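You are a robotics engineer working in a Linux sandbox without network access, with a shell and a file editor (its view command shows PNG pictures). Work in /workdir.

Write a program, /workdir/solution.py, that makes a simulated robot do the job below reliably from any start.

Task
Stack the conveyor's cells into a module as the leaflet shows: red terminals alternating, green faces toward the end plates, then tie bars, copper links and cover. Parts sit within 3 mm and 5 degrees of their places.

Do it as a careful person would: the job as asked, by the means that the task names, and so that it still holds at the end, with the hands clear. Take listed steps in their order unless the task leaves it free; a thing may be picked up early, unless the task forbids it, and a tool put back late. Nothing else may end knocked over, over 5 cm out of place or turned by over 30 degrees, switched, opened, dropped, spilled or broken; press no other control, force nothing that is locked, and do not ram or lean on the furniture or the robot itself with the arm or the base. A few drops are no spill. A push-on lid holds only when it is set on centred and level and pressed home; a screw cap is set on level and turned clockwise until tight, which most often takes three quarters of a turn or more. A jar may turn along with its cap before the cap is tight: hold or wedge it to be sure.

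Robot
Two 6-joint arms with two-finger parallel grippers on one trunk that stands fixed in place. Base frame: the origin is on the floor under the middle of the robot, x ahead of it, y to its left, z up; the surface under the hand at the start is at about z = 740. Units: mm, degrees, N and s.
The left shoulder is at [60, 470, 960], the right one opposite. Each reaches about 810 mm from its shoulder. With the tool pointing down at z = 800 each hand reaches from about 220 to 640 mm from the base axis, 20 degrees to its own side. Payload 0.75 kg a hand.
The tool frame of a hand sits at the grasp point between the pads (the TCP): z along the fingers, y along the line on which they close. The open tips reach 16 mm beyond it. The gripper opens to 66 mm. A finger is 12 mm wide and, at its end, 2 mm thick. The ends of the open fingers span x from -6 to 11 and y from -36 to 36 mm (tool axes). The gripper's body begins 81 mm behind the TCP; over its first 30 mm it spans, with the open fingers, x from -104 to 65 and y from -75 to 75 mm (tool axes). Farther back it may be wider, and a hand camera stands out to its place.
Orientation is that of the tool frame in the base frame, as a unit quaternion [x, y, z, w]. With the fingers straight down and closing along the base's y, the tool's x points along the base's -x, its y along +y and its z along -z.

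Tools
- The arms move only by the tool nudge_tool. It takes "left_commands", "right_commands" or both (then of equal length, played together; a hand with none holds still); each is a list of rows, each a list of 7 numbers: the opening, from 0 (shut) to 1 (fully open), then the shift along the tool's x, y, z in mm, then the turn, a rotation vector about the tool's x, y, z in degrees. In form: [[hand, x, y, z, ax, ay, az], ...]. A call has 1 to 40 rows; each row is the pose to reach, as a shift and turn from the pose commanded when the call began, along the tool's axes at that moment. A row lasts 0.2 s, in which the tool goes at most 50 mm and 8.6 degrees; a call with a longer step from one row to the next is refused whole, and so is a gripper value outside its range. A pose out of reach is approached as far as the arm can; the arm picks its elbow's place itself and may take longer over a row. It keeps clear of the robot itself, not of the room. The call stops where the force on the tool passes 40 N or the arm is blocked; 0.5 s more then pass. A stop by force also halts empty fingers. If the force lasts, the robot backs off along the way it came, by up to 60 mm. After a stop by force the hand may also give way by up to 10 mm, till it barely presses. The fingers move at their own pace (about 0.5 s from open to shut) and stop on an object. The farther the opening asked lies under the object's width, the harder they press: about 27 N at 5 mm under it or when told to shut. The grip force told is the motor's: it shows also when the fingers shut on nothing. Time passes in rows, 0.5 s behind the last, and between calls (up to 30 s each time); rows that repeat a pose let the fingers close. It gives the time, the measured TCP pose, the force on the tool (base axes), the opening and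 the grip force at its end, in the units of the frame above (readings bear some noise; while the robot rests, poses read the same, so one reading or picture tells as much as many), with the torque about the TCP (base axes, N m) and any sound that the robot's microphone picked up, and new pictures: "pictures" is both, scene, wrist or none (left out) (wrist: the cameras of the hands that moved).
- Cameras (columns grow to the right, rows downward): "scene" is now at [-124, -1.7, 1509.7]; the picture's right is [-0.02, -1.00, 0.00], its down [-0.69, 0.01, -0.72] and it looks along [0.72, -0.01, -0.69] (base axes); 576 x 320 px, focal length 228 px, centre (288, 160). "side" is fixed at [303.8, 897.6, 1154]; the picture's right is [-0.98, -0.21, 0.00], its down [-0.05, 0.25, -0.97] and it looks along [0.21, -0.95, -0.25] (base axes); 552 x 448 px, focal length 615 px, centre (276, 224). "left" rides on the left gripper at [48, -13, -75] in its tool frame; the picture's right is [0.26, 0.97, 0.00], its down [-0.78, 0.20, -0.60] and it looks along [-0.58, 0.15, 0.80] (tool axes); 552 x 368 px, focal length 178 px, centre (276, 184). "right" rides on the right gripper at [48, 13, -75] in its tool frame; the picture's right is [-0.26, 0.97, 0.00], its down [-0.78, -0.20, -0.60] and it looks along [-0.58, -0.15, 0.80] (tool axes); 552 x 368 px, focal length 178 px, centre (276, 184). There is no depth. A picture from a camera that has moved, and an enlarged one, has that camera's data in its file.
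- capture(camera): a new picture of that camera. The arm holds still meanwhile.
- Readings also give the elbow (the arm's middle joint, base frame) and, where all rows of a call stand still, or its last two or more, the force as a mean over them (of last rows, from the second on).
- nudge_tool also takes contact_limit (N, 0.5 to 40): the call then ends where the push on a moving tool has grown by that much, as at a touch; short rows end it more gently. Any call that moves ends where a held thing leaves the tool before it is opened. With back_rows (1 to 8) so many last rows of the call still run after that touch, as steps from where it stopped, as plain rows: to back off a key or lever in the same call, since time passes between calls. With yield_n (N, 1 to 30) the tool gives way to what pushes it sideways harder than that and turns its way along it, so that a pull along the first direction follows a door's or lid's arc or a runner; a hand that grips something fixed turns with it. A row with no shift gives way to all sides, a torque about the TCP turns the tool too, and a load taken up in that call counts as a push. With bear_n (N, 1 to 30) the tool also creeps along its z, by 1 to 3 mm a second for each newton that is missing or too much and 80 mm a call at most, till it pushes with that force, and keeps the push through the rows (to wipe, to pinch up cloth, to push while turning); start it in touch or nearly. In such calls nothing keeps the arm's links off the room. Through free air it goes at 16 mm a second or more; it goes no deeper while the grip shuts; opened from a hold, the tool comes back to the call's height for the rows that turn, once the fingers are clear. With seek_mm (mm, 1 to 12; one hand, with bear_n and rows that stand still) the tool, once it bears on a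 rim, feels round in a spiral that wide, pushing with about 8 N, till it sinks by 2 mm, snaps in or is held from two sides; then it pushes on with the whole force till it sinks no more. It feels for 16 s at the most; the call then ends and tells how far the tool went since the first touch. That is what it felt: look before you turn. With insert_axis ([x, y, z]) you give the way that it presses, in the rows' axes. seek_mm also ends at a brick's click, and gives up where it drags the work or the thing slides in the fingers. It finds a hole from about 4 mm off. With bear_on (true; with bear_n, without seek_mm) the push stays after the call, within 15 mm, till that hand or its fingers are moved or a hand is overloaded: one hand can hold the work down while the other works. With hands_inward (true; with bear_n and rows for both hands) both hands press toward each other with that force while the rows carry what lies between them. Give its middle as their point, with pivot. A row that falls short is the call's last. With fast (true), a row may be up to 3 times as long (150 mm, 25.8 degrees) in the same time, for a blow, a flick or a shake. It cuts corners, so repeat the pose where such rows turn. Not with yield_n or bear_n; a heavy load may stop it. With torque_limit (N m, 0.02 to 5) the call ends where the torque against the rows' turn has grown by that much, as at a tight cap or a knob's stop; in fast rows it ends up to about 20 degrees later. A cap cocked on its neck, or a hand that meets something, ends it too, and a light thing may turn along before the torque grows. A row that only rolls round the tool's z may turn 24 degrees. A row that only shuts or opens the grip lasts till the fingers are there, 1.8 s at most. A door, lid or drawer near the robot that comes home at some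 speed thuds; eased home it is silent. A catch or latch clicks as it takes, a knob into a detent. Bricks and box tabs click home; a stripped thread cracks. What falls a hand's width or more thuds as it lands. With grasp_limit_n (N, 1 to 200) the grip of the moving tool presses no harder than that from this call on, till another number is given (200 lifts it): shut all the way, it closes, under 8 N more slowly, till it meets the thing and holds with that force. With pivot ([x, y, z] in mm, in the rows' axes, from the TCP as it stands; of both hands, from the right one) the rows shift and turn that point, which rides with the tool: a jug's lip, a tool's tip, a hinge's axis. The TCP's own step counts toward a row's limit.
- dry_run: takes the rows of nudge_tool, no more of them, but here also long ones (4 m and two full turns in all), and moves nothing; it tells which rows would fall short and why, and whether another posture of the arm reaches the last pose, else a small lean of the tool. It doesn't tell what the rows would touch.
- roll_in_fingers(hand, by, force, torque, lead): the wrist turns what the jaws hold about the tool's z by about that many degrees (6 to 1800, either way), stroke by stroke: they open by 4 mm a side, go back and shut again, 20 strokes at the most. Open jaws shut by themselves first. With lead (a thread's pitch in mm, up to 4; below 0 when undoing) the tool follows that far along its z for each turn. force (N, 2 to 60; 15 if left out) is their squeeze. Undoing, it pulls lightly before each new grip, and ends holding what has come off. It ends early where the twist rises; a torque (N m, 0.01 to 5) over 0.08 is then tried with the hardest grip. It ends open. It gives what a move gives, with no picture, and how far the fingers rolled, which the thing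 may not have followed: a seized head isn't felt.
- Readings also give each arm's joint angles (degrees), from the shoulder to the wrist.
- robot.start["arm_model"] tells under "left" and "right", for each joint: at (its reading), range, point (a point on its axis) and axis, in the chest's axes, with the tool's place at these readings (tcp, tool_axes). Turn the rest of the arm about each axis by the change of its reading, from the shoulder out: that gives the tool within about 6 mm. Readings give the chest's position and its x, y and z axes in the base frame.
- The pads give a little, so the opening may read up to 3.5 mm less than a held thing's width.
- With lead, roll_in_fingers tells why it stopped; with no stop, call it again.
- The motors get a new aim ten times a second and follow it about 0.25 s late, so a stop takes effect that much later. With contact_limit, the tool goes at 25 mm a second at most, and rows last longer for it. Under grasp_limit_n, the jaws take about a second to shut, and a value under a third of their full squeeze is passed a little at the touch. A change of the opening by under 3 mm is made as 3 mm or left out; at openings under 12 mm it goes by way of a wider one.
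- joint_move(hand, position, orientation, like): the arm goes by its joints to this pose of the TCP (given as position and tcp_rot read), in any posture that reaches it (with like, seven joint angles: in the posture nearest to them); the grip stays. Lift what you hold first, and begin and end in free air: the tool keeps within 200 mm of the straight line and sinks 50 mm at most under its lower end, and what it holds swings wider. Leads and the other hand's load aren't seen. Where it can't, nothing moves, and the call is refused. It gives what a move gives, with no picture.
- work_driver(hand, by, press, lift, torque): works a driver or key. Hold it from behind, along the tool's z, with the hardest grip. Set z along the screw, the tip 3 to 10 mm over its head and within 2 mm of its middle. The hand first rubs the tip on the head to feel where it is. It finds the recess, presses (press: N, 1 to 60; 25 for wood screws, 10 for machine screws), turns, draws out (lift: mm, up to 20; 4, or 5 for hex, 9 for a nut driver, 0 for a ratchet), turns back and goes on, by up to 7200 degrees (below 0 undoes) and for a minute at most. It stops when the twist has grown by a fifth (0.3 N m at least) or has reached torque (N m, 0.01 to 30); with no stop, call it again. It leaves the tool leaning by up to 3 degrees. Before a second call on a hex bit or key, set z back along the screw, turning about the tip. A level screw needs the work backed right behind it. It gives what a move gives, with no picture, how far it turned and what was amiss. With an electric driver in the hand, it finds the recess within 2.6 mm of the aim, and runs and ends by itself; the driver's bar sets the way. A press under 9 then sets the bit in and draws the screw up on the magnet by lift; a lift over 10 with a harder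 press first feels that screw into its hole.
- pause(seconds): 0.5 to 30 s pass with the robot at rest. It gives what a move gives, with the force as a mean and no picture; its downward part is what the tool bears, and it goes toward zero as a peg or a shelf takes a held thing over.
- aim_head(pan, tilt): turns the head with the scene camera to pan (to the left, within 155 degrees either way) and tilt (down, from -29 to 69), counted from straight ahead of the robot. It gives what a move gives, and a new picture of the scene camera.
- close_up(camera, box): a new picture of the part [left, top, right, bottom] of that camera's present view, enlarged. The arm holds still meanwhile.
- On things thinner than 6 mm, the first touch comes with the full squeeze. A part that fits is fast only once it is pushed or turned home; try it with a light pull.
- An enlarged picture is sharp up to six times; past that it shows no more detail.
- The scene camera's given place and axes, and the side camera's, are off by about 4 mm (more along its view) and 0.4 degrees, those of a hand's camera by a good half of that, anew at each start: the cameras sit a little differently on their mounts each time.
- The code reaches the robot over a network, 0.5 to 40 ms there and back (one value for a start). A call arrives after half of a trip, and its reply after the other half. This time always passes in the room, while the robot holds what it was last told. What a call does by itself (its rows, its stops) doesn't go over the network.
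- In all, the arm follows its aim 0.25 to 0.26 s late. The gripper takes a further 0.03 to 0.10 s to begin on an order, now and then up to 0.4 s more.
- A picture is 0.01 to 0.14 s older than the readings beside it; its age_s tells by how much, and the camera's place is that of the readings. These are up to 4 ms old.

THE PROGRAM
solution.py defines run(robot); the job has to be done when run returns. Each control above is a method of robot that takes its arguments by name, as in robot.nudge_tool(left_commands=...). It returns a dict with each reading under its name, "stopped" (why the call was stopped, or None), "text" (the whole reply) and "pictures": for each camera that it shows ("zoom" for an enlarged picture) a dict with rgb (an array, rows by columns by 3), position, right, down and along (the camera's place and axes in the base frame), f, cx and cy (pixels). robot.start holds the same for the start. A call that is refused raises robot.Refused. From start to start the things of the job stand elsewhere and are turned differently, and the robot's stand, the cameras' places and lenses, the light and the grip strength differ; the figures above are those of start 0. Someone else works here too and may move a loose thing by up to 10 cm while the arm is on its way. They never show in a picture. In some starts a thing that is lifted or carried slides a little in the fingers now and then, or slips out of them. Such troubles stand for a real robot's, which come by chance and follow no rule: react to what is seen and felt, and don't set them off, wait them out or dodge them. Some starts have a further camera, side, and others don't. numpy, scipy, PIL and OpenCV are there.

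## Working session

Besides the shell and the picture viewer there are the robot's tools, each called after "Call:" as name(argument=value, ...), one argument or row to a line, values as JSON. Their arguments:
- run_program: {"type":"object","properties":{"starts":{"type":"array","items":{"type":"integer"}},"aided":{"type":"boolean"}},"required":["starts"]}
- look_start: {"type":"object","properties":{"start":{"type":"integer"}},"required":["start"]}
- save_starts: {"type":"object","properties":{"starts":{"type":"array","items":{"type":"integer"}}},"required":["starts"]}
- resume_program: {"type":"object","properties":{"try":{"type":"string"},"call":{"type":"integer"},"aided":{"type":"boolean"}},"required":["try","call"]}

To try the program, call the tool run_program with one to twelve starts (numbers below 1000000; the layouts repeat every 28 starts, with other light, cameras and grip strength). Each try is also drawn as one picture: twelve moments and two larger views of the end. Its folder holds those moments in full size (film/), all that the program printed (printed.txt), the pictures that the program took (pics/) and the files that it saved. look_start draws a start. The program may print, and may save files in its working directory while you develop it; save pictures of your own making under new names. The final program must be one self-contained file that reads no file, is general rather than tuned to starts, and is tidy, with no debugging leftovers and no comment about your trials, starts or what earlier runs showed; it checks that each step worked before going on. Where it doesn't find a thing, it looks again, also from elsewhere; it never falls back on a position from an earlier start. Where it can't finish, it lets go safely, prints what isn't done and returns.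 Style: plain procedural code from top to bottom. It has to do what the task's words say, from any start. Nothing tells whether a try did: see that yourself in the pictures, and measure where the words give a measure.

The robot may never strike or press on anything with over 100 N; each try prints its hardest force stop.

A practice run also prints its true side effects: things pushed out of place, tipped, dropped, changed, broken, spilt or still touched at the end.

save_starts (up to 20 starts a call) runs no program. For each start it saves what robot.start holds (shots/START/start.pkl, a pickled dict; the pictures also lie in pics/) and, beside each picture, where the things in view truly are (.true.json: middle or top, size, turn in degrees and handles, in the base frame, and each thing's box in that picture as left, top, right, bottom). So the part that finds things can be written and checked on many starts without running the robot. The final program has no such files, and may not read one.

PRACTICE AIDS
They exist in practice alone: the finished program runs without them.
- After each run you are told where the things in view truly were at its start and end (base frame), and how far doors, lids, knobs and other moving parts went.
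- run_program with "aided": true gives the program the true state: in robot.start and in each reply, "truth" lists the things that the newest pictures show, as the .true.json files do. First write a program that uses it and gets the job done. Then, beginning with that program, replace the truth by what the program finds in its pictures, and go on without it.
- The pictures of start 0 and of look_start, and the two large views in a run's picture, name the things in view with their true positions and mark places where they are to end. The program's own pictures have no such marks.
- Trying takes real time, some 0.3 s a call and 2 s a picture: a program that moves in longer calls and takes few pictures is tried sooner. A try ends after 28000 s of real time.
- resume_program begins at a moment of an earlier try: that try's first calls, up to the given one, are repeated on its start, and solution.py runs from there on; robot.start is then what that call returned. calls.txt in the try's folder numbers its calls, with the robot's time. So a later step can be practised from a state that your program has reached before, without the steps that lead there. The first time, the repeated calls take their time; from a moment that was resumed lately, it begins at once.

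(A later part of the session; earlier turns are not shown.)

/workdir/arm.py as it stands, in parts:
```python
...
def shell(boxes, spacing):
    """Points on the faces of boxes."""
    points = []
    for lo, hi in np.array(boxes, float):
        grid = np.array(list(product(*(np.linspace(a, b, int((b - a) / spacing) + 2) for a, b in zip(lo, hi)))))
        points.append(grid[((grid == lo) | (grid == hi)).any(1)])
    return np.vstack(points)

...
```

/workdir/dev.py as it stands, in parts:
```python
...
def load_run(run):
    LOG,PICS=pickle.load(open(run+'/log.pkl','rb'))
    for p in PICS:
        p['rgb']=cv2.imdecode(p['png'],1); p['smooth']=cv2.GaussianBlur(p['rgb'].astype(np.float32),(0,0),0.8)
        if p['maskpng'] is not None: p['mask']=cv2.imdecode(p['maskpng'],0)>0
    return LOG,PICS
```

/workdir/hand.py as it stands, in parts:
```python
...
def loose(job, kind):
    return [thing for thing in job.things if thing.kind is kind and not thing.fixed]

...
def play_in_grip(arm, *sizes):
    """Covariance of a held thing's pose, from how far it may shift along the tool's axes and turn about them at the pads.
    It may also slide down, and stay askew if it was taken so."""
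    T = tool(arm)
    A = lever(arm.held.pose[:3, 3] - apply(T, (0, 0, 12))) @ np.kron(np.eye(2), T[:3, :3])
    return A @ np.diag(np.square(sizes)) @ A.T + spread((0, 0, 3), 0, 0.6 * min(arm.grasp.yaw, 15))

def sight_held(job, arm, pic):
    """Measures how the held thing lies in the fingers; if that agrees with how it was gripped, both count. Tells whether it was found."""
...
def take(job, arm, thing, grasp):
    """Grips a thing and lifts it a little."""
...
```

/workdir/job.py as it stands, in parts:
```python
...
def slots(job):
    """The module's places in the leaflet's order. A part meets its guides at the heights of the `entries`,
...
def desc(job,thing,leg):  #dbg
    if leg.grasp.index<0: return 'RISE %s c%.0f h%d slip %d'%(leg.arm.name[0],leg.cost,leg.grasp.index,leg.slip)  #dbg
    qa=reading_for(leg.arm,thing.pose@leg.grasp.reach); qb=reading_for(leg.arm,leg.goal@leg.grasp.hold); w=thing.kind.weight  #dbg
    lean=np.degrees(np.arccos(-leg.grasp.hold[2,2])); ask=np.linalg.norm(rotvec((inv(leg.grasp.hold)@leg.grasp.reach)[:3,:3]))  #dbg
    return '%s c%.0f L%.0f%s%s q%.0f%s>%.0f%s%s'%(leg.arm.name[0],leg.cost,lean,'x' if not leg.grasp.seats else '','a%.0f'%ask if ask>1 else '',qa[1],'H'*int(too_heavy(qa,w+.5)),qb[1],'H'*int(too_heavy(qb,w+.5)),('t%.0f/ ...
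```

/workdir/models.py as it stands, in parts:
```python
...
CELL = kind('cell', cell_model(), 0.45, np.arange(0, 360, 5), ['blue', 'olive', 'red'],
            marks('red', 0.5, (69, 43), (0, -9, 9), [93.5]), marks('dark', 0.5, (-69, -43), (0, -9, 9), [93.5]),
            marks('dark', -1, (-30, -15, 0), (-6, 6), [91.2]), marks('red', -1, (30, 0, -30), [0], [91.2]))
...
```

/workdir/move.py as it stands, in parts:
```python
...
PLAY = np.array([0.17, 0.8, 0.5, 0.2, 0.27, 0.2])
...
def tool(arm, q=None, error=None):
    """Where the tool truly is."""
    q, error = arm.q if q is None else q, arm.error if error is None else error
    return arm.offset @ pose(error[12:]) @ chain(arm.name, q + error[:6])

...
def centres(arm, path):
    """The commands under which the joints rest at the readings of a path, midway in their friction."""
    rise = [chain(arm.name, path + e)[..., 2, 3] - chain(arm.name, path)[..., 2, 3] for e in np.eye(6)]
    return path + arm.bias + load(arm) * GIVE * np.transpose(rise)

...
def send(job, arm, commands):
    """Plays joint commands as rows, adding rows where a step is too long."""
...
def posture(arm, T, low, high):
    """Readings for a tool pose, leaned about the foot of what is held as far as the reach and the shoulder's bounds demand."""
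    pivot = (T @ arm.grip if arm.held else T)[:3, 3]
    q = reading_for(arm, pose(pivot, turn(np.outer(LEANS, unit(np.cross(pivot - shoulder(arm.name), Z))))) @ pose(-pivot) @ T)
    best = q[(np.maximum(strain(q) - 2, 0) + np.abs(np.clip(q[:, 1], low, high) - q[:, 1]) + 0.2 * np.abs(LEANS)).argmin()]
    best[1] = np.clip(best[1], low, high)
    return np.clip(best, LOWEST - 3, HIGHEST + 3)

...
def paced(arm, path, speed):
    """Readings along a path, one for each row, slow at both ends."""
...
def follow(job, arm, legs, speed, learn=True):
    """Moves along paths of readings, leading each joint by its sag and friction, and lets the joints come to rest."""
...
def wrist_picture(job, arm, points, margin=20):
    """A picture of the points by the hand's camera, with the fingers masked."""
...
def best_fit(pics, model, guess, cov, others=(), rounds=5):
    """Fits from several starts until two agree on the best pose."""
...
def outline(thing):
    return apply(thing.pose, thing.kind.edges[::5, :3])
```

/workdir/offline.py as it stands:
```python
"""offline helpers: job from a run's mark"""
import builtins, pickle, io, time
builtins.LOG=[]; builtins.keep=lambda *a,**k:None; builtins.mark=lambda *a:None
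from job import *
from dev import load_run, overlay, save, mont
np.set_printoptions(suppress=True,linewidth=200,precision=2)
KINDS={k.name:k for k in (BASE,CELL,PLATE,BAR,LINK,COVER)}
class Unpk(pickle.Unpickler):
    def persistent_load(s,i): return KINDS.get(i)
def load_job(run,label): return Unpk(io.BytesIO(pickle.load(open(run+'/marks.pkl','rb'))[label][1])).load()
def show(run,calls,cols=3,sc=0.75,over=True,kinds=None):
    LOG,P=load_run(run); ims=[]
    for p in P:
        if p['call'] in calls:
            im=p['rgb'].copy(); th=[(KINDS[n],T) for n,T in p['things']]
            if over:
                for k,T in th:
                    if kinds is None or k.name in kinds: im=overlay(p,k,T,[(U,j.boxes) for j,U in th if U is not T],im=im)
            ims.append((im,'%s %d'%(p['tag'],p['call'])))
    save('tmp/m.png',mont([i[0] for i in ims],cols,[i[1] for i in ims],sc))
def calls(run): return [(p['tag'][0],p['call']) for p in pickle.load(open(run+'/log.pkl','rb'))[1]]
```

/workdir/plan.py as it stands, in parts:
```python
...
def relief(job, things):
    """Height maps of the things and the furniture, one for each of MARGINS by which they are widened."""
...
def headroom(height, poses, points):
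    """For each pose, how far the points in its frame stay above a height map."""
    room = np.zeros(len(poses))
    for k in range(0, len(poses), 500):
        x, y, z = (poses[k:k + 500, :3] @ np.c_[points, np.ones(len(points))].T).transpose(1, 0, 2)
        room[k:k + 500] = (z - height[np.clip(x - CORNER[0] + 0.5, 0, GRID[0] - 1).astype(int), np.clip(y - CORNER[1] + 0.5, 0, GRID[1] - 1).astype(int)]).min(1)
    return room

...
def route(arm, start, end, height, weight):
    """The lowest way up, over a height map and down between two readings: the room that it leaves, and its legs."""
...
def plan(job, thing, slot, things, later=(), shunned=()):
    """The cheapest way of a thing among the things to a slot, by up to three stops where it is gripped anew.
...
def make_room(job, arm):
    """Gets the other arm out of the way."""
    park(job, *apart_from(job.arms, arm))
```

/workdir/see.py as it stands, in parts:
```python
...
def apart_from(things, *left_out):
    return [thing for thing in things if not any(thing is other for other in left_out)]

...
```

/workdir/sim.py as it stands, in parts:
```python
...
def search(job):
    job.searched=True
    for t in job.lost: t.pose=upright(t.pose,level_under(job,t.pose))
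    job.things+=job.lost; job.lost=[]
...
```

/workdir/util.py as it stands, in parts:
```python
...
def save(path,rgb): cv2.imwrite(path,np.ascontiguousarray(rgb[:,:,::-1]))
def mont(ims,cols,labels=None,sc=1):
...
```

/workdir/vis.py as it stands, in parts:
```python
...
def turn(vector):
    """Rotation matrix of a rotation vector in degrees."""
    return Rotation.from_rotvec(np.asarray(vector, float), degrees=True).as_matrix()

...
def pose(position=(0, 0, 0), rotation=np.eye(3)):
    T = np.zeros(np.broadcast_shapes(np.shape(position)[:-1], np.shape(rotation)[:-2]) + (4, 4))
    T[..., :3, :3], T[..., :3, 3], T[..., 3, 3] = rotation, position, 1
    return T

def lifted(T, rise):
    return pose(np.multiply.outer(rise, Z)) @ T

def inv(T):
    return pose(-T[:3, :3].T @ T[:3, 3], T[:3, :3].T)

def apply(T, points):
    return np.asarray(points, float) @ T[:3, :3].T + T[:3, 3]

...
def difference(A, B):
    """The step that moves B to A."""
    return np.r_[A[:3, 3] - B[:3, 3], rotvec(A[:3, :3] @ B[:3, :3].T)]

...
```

```bash
cd /workdir && sed -n 296,314p runs/032_start47/out.txt | cut -c1-150; python3 - <<'E'
from offline import *
run='runs/032_start47'
print([c for c in calls(run) if 312<c[1]<360])
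LOG_,P=load_run(run)
for e in LOG_:
    if e[0]=='glide' and e[1]=='left' and e[7]=='cell': print(np.round(e[3]),np.round(e[6]-e[3],1),np.round(e[9]))
E
sed -n 313,345p runs/032_start47/calls.txt | cut -c1-100
```

```text
  hunt 0 [ 0.11 -0.66  3.21 -0.22 -0.4   0.16]
  hunt 1 [ 0.26 -0.54  0.11 -0.45  0.04  0.19]
  gap 26.3 33.0 [ 0.29 -0.16  0.41  0.08  0.45 -0.17]
  held 0.87 [ 0.31  0.5   0.5  -0.04  0.28 -0.23] [0.55 0.2  0.12 0.17 0.34 0.07] 0 26.3
  travel left 12.0 [[49.0, 50.0, 79.0], [49.0, 32.0, 94.0], [49.0, 32.0, 71.0], [50.0, 58.0, 43.0]] 
  held not seen 0.28 26.3
  hunt 4 [ -0.53   6.58 -20.21   1.57   0.29   0.56]
  sink 15.0 0.3
  sink 15.0 0.5
  set [  3.23 -16.76  23.62  -2.44  -0.09  -0.45]
carry: the spot is taken
FAILED
  travel left -inf None None
set_down: there is no free way for the hand
LOST cell [ 330.01 -140.03  766.39]
  hunt 4 [  2.17   6.91 -16.87   1.44   0.27   0.52]
  sink 15.0 0.6
  sink 15.0 0.9
  set [  0.69 -16.19  19.56  -2.1   -0.37  -0.32]
[('r', 313), ('l', 316), ('l', 321), ('l', 323), ('s', 344), ('s', 345), ('s', 346), ('r', 348), ('r', 350), ('r', 352), ('l', 355), ('r', 358)]
[ 37.  35.  72.  27.  61. 115.] [-0.1 -0.   0.  -0.2  0.1  0. ] [ 1. -0. -7.]
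[ 61.  54.  47.  18.  55. 143.] [ 0.1 -0.4  0.5  0.1 -0.1 -0.2] [-3.  5. -7.]
[ 61.  55.  48.  18.  53. 143.] [-0.   0.3 -0.1 -0.2  0.2  0.2] [-2.  3. -7.]
[ 33.  48.  47.  25.  72. 117.] [-0.   0.1  0.1 -0.4  0.2  0.1] [-6.  3. -9.]
[ 61.  55.  44.  16.  57. 145.] [ 0.2  0.5 -0.5 -0.1  0.2  0.2] [-1.  3. -6.]
[ 61.  56.  45.  16.  56. 145.] [-0.2  0.3 -0.3 -0.1  0.2 -0.3] [-2.  2. -8.]
[ 21.   9. 115.  37.  52.  89.] [ 0.  -0.2  0.1 -0.2 -0.2 -0. ] [-1.  0. -8.]
[ 61.  54.  48.  18.  54. 143.] [ 0.   0.4  0.2 -0.1  0.  -0.1] [ 0. -0. -6.]
[ 61.  55.  48.  18.  52. 142.] [ 0.   0.3  0.3 -0.1 -0.5 -0.1] [ 4. -5. -7.]
[18. 19. 99. 33. 59. 91.] [-0.1  0.3 -0.3 -0.1  0.3 -0.4] [ 4. -1. -7.]
[ 61.  55.  46.  17.  56. 144.] [ 0.1  0.1 -0.2 -0.3  0.2  0.3] [-2.  3. -6.]
[ 61.  56.  47.  17.  54. 144.] [-0.1  0.   0.2  0.1  0.1 -0.2] [ 2. -4. -6.]
[11. 49. 50. 37. 79. 95.] [-0.1  0.1 -0.2 -0.4  0.3  0.1] [-6.  1. -7.]
[ 60.  50.  58.  27.  43. 135.] [-0.1 -0.3 -0.2  0.4 -0.2  0.1] [-0. -0. -3.]
[ 60.  51.  59.  28.  42. 133.] [-0.1 -1.2 -0.7  0.6 -0.1  0.4] [-2.  4.  5.]
[ 60.  52.  50.  26.  49. 137.] [-0.   0.6  1.3 -0.6 -0.  -0.1] [-3.  5. -8.]
[ 60.  53.  55.  27.  44. 134.] [ 0.2 -1.  -0.3  1.  -0.6 -0.3] [ 3. -6. 10.]
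[ 28.  51.  49.  36.  53. -72.] [-0.2  0.1  0.4  0.1 -0.  -0.3] [ 4. -2. -6.]
[ 45.  53.  46. -32. 114. 131.] [-0.1 -0.5  0.5  0.7 -0.4  0.1] [-4.  5. -7.]
[ 45.  53.  47. -31. 112. 132.] [ 0.  -0.3  0.1  0.4 -0.4  0.3] [ 2. -2. -7.]
[ 36.  31.  74.  -6.  81. -53.] [ 0.   0.5 -0.   0.1 -0.4 -0.4] [ 5. -4. -7.]
[ 52.  42.  57.  -4.  89. -38.] [-0.5 -0.8 -0.3  0.   0.5 -0.2] [-4.  7. -2.]
[ 56.  57.  33. -13. 110. -37.] [-0.5 -1.9 -0.2 -0.8  0.8 -0.1] [ 0.  1. 16.]
[ 56.  56.  32. -15. 112. -37.] [ 0.1 -0.1  0.6 -0.1 -1.1  0.4] [ 6. -8.  6.]
[ 55.  58.  32. -13. 110. -37.] [ 0.2 -2.4  0.7 -0.3  0.  -0.3] [-2.  3. 21.]
313 568.4 s close_up
314 575.9 s nudge_tool
315 581.1 s nudge_tool
316 581.1 s close_up
317 583.7 s nudge_tool
318 584.9 s nudge_tool
319 585.8 s nudge_tool
320 588.0 s nudge_tool
321 588.0 s close_up
322 596.2 s nudge_tool
323 596.3 s close_up
324 598.9 s nudge_tool
325 600.0 s nudge_tool
326 601.3 s nudge_tool
327 602.4 s nudge_tool
328 603.5 s nudge_tool
329 605.1 s nudge_tool
330 606.6 s nudge_tool
331 608.4 s nudge_tool
332 610.4 s nudge_tool
333 611.5 s nudge_tool
334 612.7 s nudge_tool
335 613.8 s nudge_tool
336 614.9 s nudge_tool
337 616.5 s nudge_tool
338 618.0 s nudge_tool
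339 619.1 s nudge_tool
340 621.7 s nudge_tool
341 623.8 s nudge_tool
342 624.6 s joint_move
343 631.4 s nudge_tool
344 631.4 s close_up
345 631.4 s close_up
```

```bash
cd /workdir && python3 - <<'E'
from offline import *
show('runs/032_start47',(321,323,345),cols=3,sc=0.9,kinds=('cell',))
E
```

```text
(no output)
```

View /workdir/tmp/m.png

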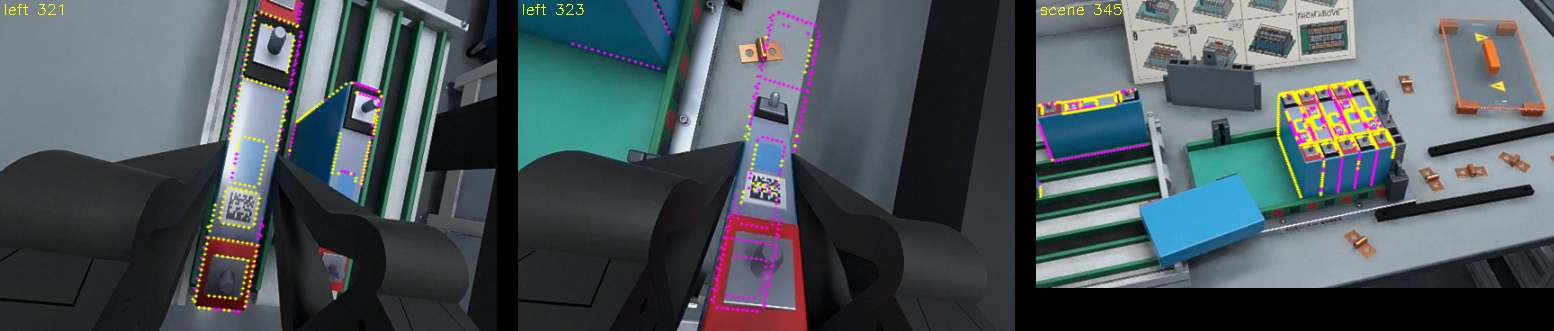

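```bash
cd /workdir && cat > a33.py <<'E'
"""replay of a laden travel"""
from offline import *
run='runs/032_start47'; job=load_job(run,'s6'); LOG_,P=load_run(run)
p={p['call']:p for p in P}; a,b=p[321],p[323]
arm=job.arms[0]; arm.q=a['q']; arm.gap=a['gap']; thing=[t for t in loose(job,CELL) if np.linalg.norm(t.pose[:2,3]-(594,240))<10][0]
arm.held=thing; arm.grip=b['held'][1]; thing.pose=tool(arm)@arm.grip; arm.grasp=SimpleNamespace(width=26.5,yaw=0); arm.gripped=arm.grip
H=relief(job,apart_from(job.things,thing))
for h in H[:0:-1]:
    room,legs=route(arm,arm.q,b['q'],h,7.3); print(room)
    if room>0: break
path=np.vstack(legs); T=tool(arm,path)@arm.grip
r=headroom(H[0],T,shell(CELL.body,10))
for q,t,x in list(zip(path,T,r))[::3]: print(q.round(),t[:3,3].round(),'pitch %.0f roll %.0f room %.0f'%(np.degrees(np.arcsin(t[2,0])),np.degrees(np.arcsin(t[2,1])),x))
arm.q=b['q']; G=tool(arm)@arm.grip; touch=apply(tool(arm),(0,0,12))
for ang in (-45,-30,-15,15,30,45):
    g=pose(touch,turn(ang*tool(arm)[:3,1]))@pose(-touch)@G; thing.pose=g
    T,sh,_=best_fit([b],CELL,g,play_in_grip(arm,6,2,6,1,8,4),[],6); print(ang,round(sh,2),difference(inv(tool(arm))@T,arm.grip),difference(T,G))
E
python3 a33.py
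```

```text
13.486326235561364
[11. 49. 50. 37. 79. 95.] [595. 242. 815.] pitch 1 roll 2 room 15
[11. 49. 43. 36. 85. 99.] [594. 242. 850.] pitch 1 roll 2 room 50
[ 11.  49.  36.  36.  91. 103.] [594. 242. 885.] pitch 1 roll 2 room 85
[ 11.  49.  32.  36.  94. 105.] [594. 242. 908.] pitch 1 roll 1 room 109
[ 14.  49.  32.  35.  92. 108.] [588. 212. 908.] pitch 1 roll 1 room 22
[ 19.  49.  32.  35.  89. 111.] [575. 168. 908.] pitch 1 roll 1 room 22
[ 24.  49.  32.  33.  86. 115.] [559. 125. 908.] pitch 1 roll 1 room 109
[ 28.  49.  32.  32.  84. 119.] [540.  83. 908.] pitch 1 roll 1 room 109
[ 33.  49.  32.  31.  81. 123.] [516.  43. 908.] pitch 1 roll 1 room 97
[ 38.  49.  32.  29.  79. 127.] [490.   6. 908.] pitch 1 roll 1 room 97
[ 43.  49.  32.  27.  77. 132.] [461. -29. 908.] pitch 1 roll 1 room 97
[ 47.  49.  32.  25.  75. 136.] [429. -62. 907.] pitch 1 roll 1 room 98
[ 52.  49.  32.  23.  73. 140.] [394. -92. 907.] pitch 1 roll 1 room 98
[ 57.  49.  32.  21.  71. 145.] [ 356. -119.  907.] pitch 1 roll 1 room 166
[ 60.  49.  32.  19.  70. 148.] [ 330. -135.  907.] pitch 1 roll 1 room 166
[ 60.  49.  38.  20.  65. 146.] [ 331. -135.  873.] pitch 1 roll 1 room 131
[ 60.  49.  45.  21.  58. 144.] [ 330. -135.  836.] pitch 2 roll 1 room 94
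[ 60.  49.  52.  23.  51. 140.] [ 331. -135.  801.] pitch 1 roll 1 room 60
[ 60.  50.  58.  27.  43. 135.] [ 331. -135.  765.] pitch -1 roll 0 room 24
-45 0.93 [-33.76  -0.03 -56.78  -0.12 -44.91  -0.04] [-0.65 61.38 24.44 44.91  0.58  0.05]
-30 0.93 [-33.77  -0.08 -56.74  -0.1  -44.89  -0.02] [-0.6  61.35 24.4  44.89  0.55  0.04]
-15 0.43 [-21.65  -1.12 -14.16  -0.42 -22.56   1.45] [ 0.86 25.8  -1.97 22.56 -0.32 -1.36]
15 0.34 [ 1.1  -1.84 16.84 -0.27  1.04  2.33] [  1.97 -11.12 -12.68  -1.02  -1.22  -2.01]
30 0.35 [39.65 -0.69 16.19 -0.48 22.04  2.28] [  1.1  -41.3   11.33 -22.03  -1.24  -2.15]
45 0.33 [42.32  1.   15.81 -1.4  23.54  1.86] [ -0.58 -43.19  13.27 -23.53  -0.27  -2.37]
```

```bash
cd /workdir && grep -n "130 if\|if arm.held else" bak8/plan.py; cat > a34.py <<'E'
import glob,re
for f in sorted(glob.glob('runs/02[3-9]_*/out.txt')+glob.glob('runs/03*/out.txt')):
    L=open(f).read().splitlines()
    for i,l in enumerate(L):
        if 'left the tool' in l:
            pl=next(k for k in L[i::-1] if k.startswith('PLAN'))
            prev=next(k for k in L[i-1::-1] if k.startswith('  '))
            lost=next((k for k in L[i:i+8] if k.startswith('LOST')),''); fo=next((k for k in L[i:i+60] if k.startswith(('FOUND','PLAN'))),'')
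            g=lambda s:[round(float(v)) for v in re.search(r'\[(.*?)\]',s)[1].split()] if '[' in s else None
            print(f[5:-8],re.search(r'row \d+',l)[0],prev.split()[0],pl.split(' [')[0][-5:],'from',g(pl),'lost',g(lost),fo[:5],g(fo))
E
python3 a34.py; python3 - <<'E'
from offline import *
run='runs/032_start51'
c=[c for c in calls(run) if 430<c[1]<470]; print(c)
run='runs/032_start38'
c=[c for c in calls(run) if 270<c[1]<300]; print(c)
E
```

```text
88:    foot, path = arm.grip if arm.held else pose(), [q]
122:    points = np.vstack([HAND_POINTS, finger_points(arm.gap)[::2]] + ([apply(arm.grip, shell(arm.held.kind.body, 20))] if arm.held else []))
023_start4 row 6 gap  cell from [420, 12, 762] lost [425, 15, 788] PLAN  [425, 15, 788]
024_start0 row 6 travel  cell from [339, 282, 790] lost None PLAN  [292, -102, 740]
024_start0 row 7 gap  cell from [289, -92, 740] lost None PLAN  [295, -87, 740]
024_start4 row 40 travel  cell from [406, 264, 790] lost None PLAN  [471, 36, 762]
026_start15 row 7 gap plate from [464, -190, 764] lost [464, -189, 794] FOUND [460, -192, 764]
026_start8 row 30 travel  cell from [307, -34, 740] lost [462, -217, 799] FOUND [458, -207, 764]
027_start12 row 37 travel  cell from [600, 185, 790] lost [460, 182, 817] FOUND [457, 180, 790]
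027_start12 row 7 gap  cell from [457, 180, 790] lost [460, 178, 821] FOUND [455, 182, 790]
029_start13 row 18 travel  cell from [474, 270, 790] lost [382, 253, 928] PLAN  [546, 271, 790]
029_start13 row 24 travel  cell from [330, 435, 790] lost [455, -38, 825] FOUND [458, -24, 764]
030_start39 row 7 gap plate from [619, -78, 740] lost [620, -75, 768] FOUND [618, -77, 740]
030_start39 row 7 travel plate from [436, -147, 764] lost [446, -161, 913]  None
030_start39 row 3 travel  cell from [544, 124, 790] lost [547, 113, 844] FOUND [544, 125, 790]
030_start39 row 6 gap  cell from [298, -83, 740] lost [299, -84, 769] FOUND [297, -86, 740]
031_start12 row 6 gap  cell from [383, 22, 790] lost [384, 23, 823] FOUND [385, 20, 790]
031_start22 row 13 travel  cell from [333, -151, 740] lost [404, -178, 918] FOUND [326, -154, 740]
032_start36 row 8 gap  cell from [335, 330, 790] lost [340, 328, 822] FOUND [339, 329, 790]
032_start38 row 5 travel  cell from [279, -37, 740] lost [282, -34, 845]  None
032_start51 row 40 travel  cell from [550, 339, 790] lost [529, 112, 954]  None
[('l', 435), ('s', 442), ('s', 443), ('s', 444), ('l', 446), ('l', 448), ('l', 450), ('l', 452), ('l', 454), ('r', 459), ('r', 461), ('r', 463), ('r', 465), ('l', 468)]
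[('r', 271), ('r', 277), ('s', 284), ('s', 285), ('s', 286), ('r', 288), ('l', 293), ('r', 296), ('l', 299)]
```

```bash
cd /workdir && grep -n "follow(job, arm, legs" bak8/plan.py; grep -n -B12 -A3 'left the tool' runs/032_start38/out.txt | cut -c1-150; grep '^table' runs/032_start*/out.txt | cut -c1-90; python3 - <<'E'
from offline import *
ims=[]
for run,cs in (('runs/032_start38',(277,285)),('runs/032_start51',(442,443,446,448))):
    LOG_,P=load_run(run)
    ims+=[(p['rgb'],run[-2:]+' %s %d'%(p['tag'],p['call'])) for p in P if p['call'] in cs]
save('tmp/m.png',mont([i[0] for i in ims],3,[i[1] for i in ims],0.9))
E
```

```text
210:    follow(job, arm, legs, 200)
252-  hunt 0 [ 0.18  0.58 -0.16 -0.01 -0.09  0.  ]
253-  sink 7.2 4.8
254-  set [-0.75  0.34 -0.6   0.41  0.33  0.01]
255-PLAN r c4 L8 q31>50Ht11/50 cell [279.05 -37.08 740.  ]
256-  travel left 35.0 [[55.0, 35.0, 96.0], [55.0, 35.0, 96.0], [-11.0, 98.0, 91.0], [-11.0, 98.0, 91.0]] 
257-  travel right 33.0 [[-12.0, 98.0, 93.0], [-12.0, 98.0, 93.0], [26.0, 88.0, 60.0], [26.0, 88.0, 60.0]] 
258-  sight 0.91 [ 0.52  0.43  0.82  0.2  -0.09  0.14]
259-  hunt 1 [-0.37  0.12  1.54 -0.1  -0.17  0.02]
260-  hunt 1 [ 0.5   0.73 -0.14 -0.01 -0.41  0.  ]
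261-  gap 26.3 32.9 [ 0.65  0.21  0.43 -0.25 -0.02 -0.04]
262-  held 0.91 [-0.12 -0.02 -0.18 -0.1   0.09 -0.05] [0.46 0.37 0.2  0.25 0.29 0.1 ] 0 26.3
263-  travel right 30.0 [[29.0, 89.0, 56.0], [22.0, 77.0, 76.0], [46.0, 33.0, 110.0], [47.0, 49.0, 94.0]] 
264:   >> 278 nudge_tool stopped in row 5 (right hand): the held thing left the tool; the commanded pose is now the measured one
265-STOP [281.7  -37.4  938.14] [ 61.07  22.7   82.18   3.89  68.16 149.43] 0.0
266-carry: the part has slipped out of the fingers
267-FAILED
runs/032_start29/out.txt:table [[-190.0, -516.0], [243.0, 179.0]] green [0.0, 0.0, 0.0, 0.
runs/032_start36/out.txt:table [[-190.0, -558.0], [230.0, 180.0]] green [0.0, 0.0, 0.0, 0.
runs/032_start38/out.txt:table [[-193.0, -557.0], [230.0, 190.0]] green [0.0, 0.0, 0.0, 0.
runs/032_start42/out.txt:table [[-190.0, -569.0], [243.0, 204.0]] green [0.0, 0.0, 0.0, 1.
runs/032_start44/out.txt:table [[-193.0, -548.0], [230.0, 179.0]] green [0.0, 0.0, 0.0, 0.
runs/032_start47/out.txt:table [[-193.0, -528.0], [236.0, 190.0]] green [0.0, 0.0, 0.0, 0.
runs/032_start51/out.txt:table [[-193.0, -564.0], [230.0, 182.0]] green [0.0, 0.0, 0.0, 0.
runs/032_start55/out.txt:table [[-193.0, -558.0], [230.0, 201.0]] green [0.0, 0.0, 0.0, 0.
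```

View /workdir/tmp/m.png

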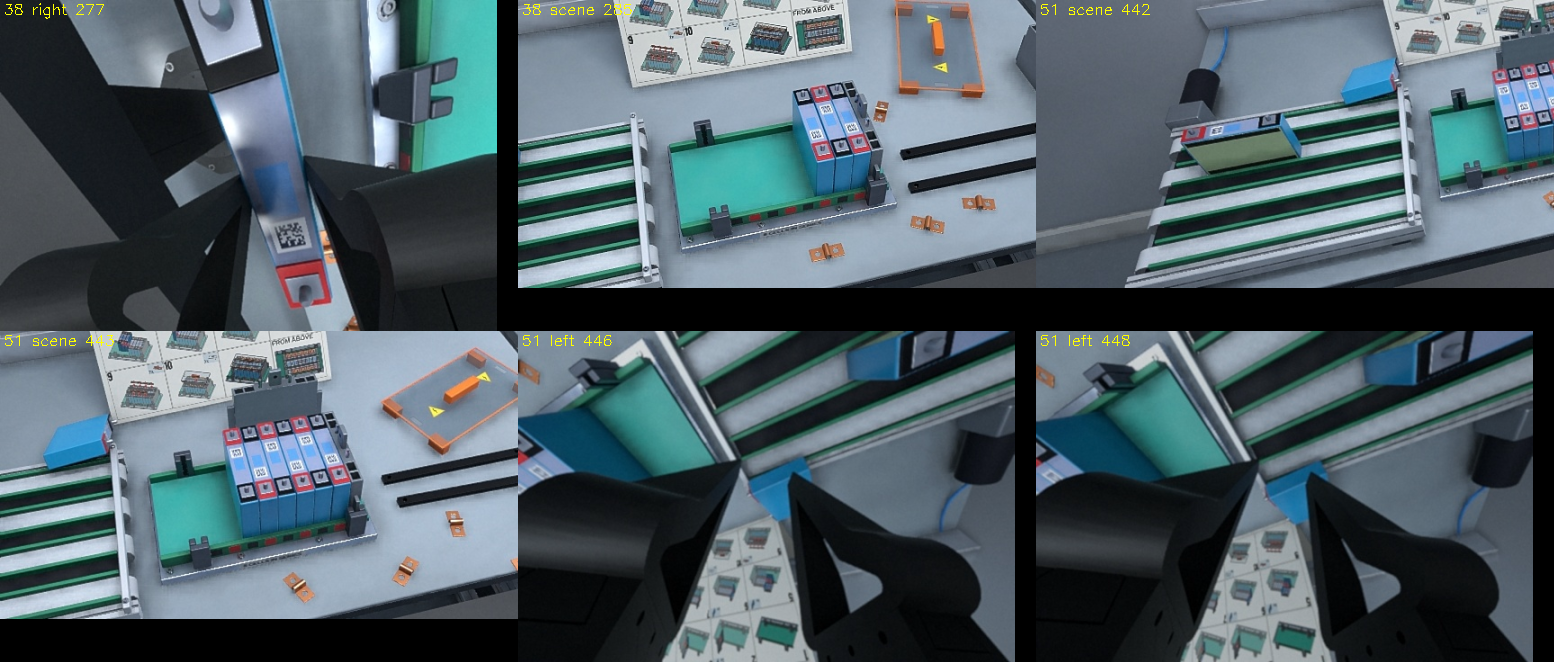

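```bash
cd /workdir
cat > exp_f.py <<'E'
def go_on(job):
    arm=job.arms[0]; slot=job.slots[6]
    thing=min(loose(job,CELL),key=lambda t:np.linalg.norm(t.pose[:2,3]-(594,240)))
    leg=plan(job,thing,slot,job.things); print(desc(job,thing,leg))
    make_room(job,arm); take(job,arm,thing,leg.grasp)
    end=posture(arm,lifted(leg.goal,20)@inv(arm.grip),arm.q[1],90)
    room,legs=route(arm,arm.q,end,relief(job,apart_from(job.things,thing))[2],7.3)
    up=legs[0]; q0=arm.q
    for speed in (130,60,200):
        path=paced(arm,up,speed); way=np.sign(up[-1]-up[0])*(np.abs(up[-1]-up[0])>.3); c=centres(arm,path)+way*PLAY; t=ROBOT.time
        send(job,arm,c); print('UP',speed,len(path),round(ROBOT.time-t,1),arm.q-up[-1],tool(arm)[2,3]-tool(arm,up[-1])[2,3],job.reply['left_force'])
        send(job,arm,[c[-1]]*3); print('   ',arm.q-up[-1])
        sight_held(job,arm,wrist_picture(job,arm,outline(thing)))
        if speed!=200: follow(job,arm,[up[::-1]],80); print('DOWN',arm.q-q0)
    over=legs[2]; n=len(over)
    for a,b in ((0,n//5),(n//5,2*n//5),(2*n//5,n-1)):
        follow(job,arm,[over[a:b+1]],130); print('OVER',arm.q-over[b],thing.pose[:3,3])
        sight_held(job,arm,wrist_picture(job,arm,outline(thing)))
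    d=legs[3]; n=len(d)
    for a,b in ((0,n//2),(n//2,n-1)):
        follow(job,arm,[d[a:b+1]],130); print('DESC',arm.q-d[b],thing.pose[:3,3])
        sight_held(job,arm,wrist_picture(job,arm,outline(thing)))
E
python3 build.py -resume runs/032_start47 s6 vis.py models.py arm.py see.py move.py plan.py hand.py find.py job.py exp_f.py
```

```text
resume at call 313
```

Call:
resume_program(
  try="032_start47",
  call=313,
)

```text
start 47: the program ran to its end; ended at 617 s after 30 calls; force stops 0; side effects: pm cell is still touched; picture: runs/033_start47/film.png
truly, at the start (base frame, mm): green-faced short cell middle [383.0, 67.0, 842.0], turned -180.0 degrees; short cell middle [455.0, 67.0, 842.0], turned -180.0 degrees; short cell middle [527.0, 67.0, 842.0], turned -180.0 degrees; short cell middle [599.0, 67.0, 842.0], turned -180.0 degrees; short cell middle [383.0, 233.0, 842.0], turned -180.0 degrees; short cell middle [455.0, 233.0, 842.0], turned -180.0 degrees; short cell middle [599.0, 233.0, 842.0], turned -180.0 degrees; green-faced short cell middle [527.0, 233.0, 842.0], turned -180.0 degrees; eared end plate middle [697.0, -340.0, 802.0], turned -7.0 degrees; tie bar middle [388.0, -449.0, 745.0], turned -92.0 degrees; eared end plate middle [703.0, -131.0, 802.0], turned -21.0 degrees; tie bar middle [498.0, -582.0, 745.0], turned -89.0 degrees; copper link middle [444.0, -435.0, 745.0], turned 6.0 degrees; copper link middle [443.0, -504.0, 745.0], turned -99.0 degrees; copper link middle [446.0, -582.0, 745.0], turned -146.0 degrees; copper link middle [440.0, -724.0, 745.0], turned -139.0 degrees
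truly, at the end (base frame, mm): green-faced short cell middle [503.0, -335.0, 816.0], turned -90.0 degrees; short cell middle [503.0, -308.0, 816.0], turned 90.0 degrees; short cell middle [504.0, -282.0, 816.0], turned -90.0 degrees; short cell middle [599.0, 66.0, 842.0], turned -180.0 degrees; short cell middle [503.0, -255.0, 816.0], turned 90.0 degrees; short cell middle [504.0, -228.0, 816.0], turned -90.0 degrees; short cell middle [334.0, -122.0, 824.0], turned -179.0 degrees; green-faced short cell middle [527.0, 233.0, 842.0], turned -180.0 degrees; eared end plate middle [503.0, -357.0, 826.0], turned -90.0 degrees; tie bar middle [388.0, -449.0, 745.0], turned -92.0 degrees; eared end plate middle [703.0, -131.0, 802.0], turned -21.0 degrees; tie bar middle [498.0, -582.0, 745.0], turned -89.0 degrees; copper link middle [444.0, -435.0, 745.0], turned 6.0 degrees; copper link middle [443.0, -504.0, 745.0], turned -99.0 degrees; copper link middle [446.0, -582.0, 745.0], turned -146.0 degrees; copper link middle [440.0, -724.0, 745.0], turned -139.0 degrees
```

```bash
cd /workdir; cut -c1-140 runs/033_start47/out.txt | tail -32
```

```text
env {'OPENBLAS_NUM_THREADS': '1', 'OMP_NUM_THREADS': '1'} 2 2
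scipy_openblas_set_num_threads64_ 1
scipy_openblas_set_num_threads 1
l c12 L37 q48H>52H(-174,101,0)
  travel right 89.0 [[35.0, 57.0, 91.0], [35.0, 57.0, 91.0], [-9.0, 96.0, 95.0], [-9.0, 96.0, 95.0]] 
  travel left 25.0 [[-11.0, 99.0, 94.0], [-11.0, 99.0, 94.0], [45.0, 53.0, 79.0], [45.0, 53.0, 79.0]] 
  sight 0.81 [ 1.06 -0.37  0.31  0.17  0.23  0.11]
  hunt 1 [-0.42 -0.38  2.09 -0.2  -0.17 -0.24]
  hunt 1 [-0.22 -1.32  0.26 -1.06  0.19 -0.19]
  gap 26.3 32.8 [ 0.96 -0.07  0.79 -0.14  1.14 -0.1 ]
  held 0.83 [ 0.29  0.37  0.35 -0.04  0.31 -0.07] [0.55 0.25 0.13 0.2  0.35 0.07] 0 26.3
UP 130 6 1.9 [-0.03  2.01 -0.43 -0.44  0.49  0.06] -19.09456390171067 [2.9, -0.8, -8.9]
    [-0.02  1.95 -0.64 -0.47  0.55  0.17]
  held 0.85 [ 0.17 -0.02  0.4   0.13  0.23 -0.01] [0.54 0.2  0.12 0.17 0.34 0.07] 0 26.3
DOWN [-0.03 -0.17 -0.29 -0.61  0.02  0.06]
UP 60 10 2.8 [-0.01  1.53 -0.11 -0.26  0.02  0.17] -15.530326391841186 [2.8, -0.6, -8.7]
    [ 0.02  1.63 -0.55 -0.32  0.25  0.29]
  held 0.86 [ 0.16  0.03  0.38  0.11  0.21 -0.  ] [0.54 0.2  0.12 0.17 0.34 0.07] 0 26.3
DOWN [ 0.   -0.51  0.45 -0.54 -0.35 -0.07]
UP 200 5 1.6 [ 0.02  1.54 -0.54 -0.17  0.28  0.35] -13.116183033653442 [-0.6, 0.0, -9.2]
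    [-0.    1.48 -0.48 -0.17  0.3   0.33]
  held 0.85 [ 0.31  0.29  0.44 -0.    0.32 -0.12] [0.54 0.21 0.12 0.18 0.34 0.07] 0 26.3
OVER [-1.98  0.19 -0.54 -0.74  0.47  0.19] [581.81 175.78 906.21]
  held 0.91 [-19.79  -0.65 -19.35   0.98 -18.4   -0.28] [1.51 0.27 0.23 0.2  0.89 0.34] 1490 26.3
OVER [ 0.37 -1.04  1.06 -0.31 -0.49 -0.21] [530.75  97.21 915.21]
  held 0.93 [-10.88  -0.53 -22.45  -0.31 -16.38   0.55] [1.57 0.2  0.2  0.15 0.79 0.59] 1312 26.3
OVER [ 0.23  0.31 -0.55  0.03  0.65  0.1 ] [327.21 -83.41 919.62]
  held 0.93 [ 0.01  0.29  0.16 -0.05  0.09 -0.19] [0.97 0.19 0.18 0.14 0.48 0.38] 0 26.3
DESC [-0.12 -0.18 -0.34 -0.09 -0.16  0.17] [332.86 -84.93 853.84]
  held 0.93 [-0.02  0.06  0.16 -0.01  0.07 -0.06] [0.97 0.19 0.18 0.14 0.48 0.38] 0 26.3
DESC [-0.16 -0.12 -0.37  0.55 -0.08 -0.04] [331.6  -85.64 779.65]
  held 0.93 [-0.05 -0.11  0.18  0.03  0.06  0.02] [0.97 0.19 0.18 0.14 0.5  0.36] 0 26.3
```

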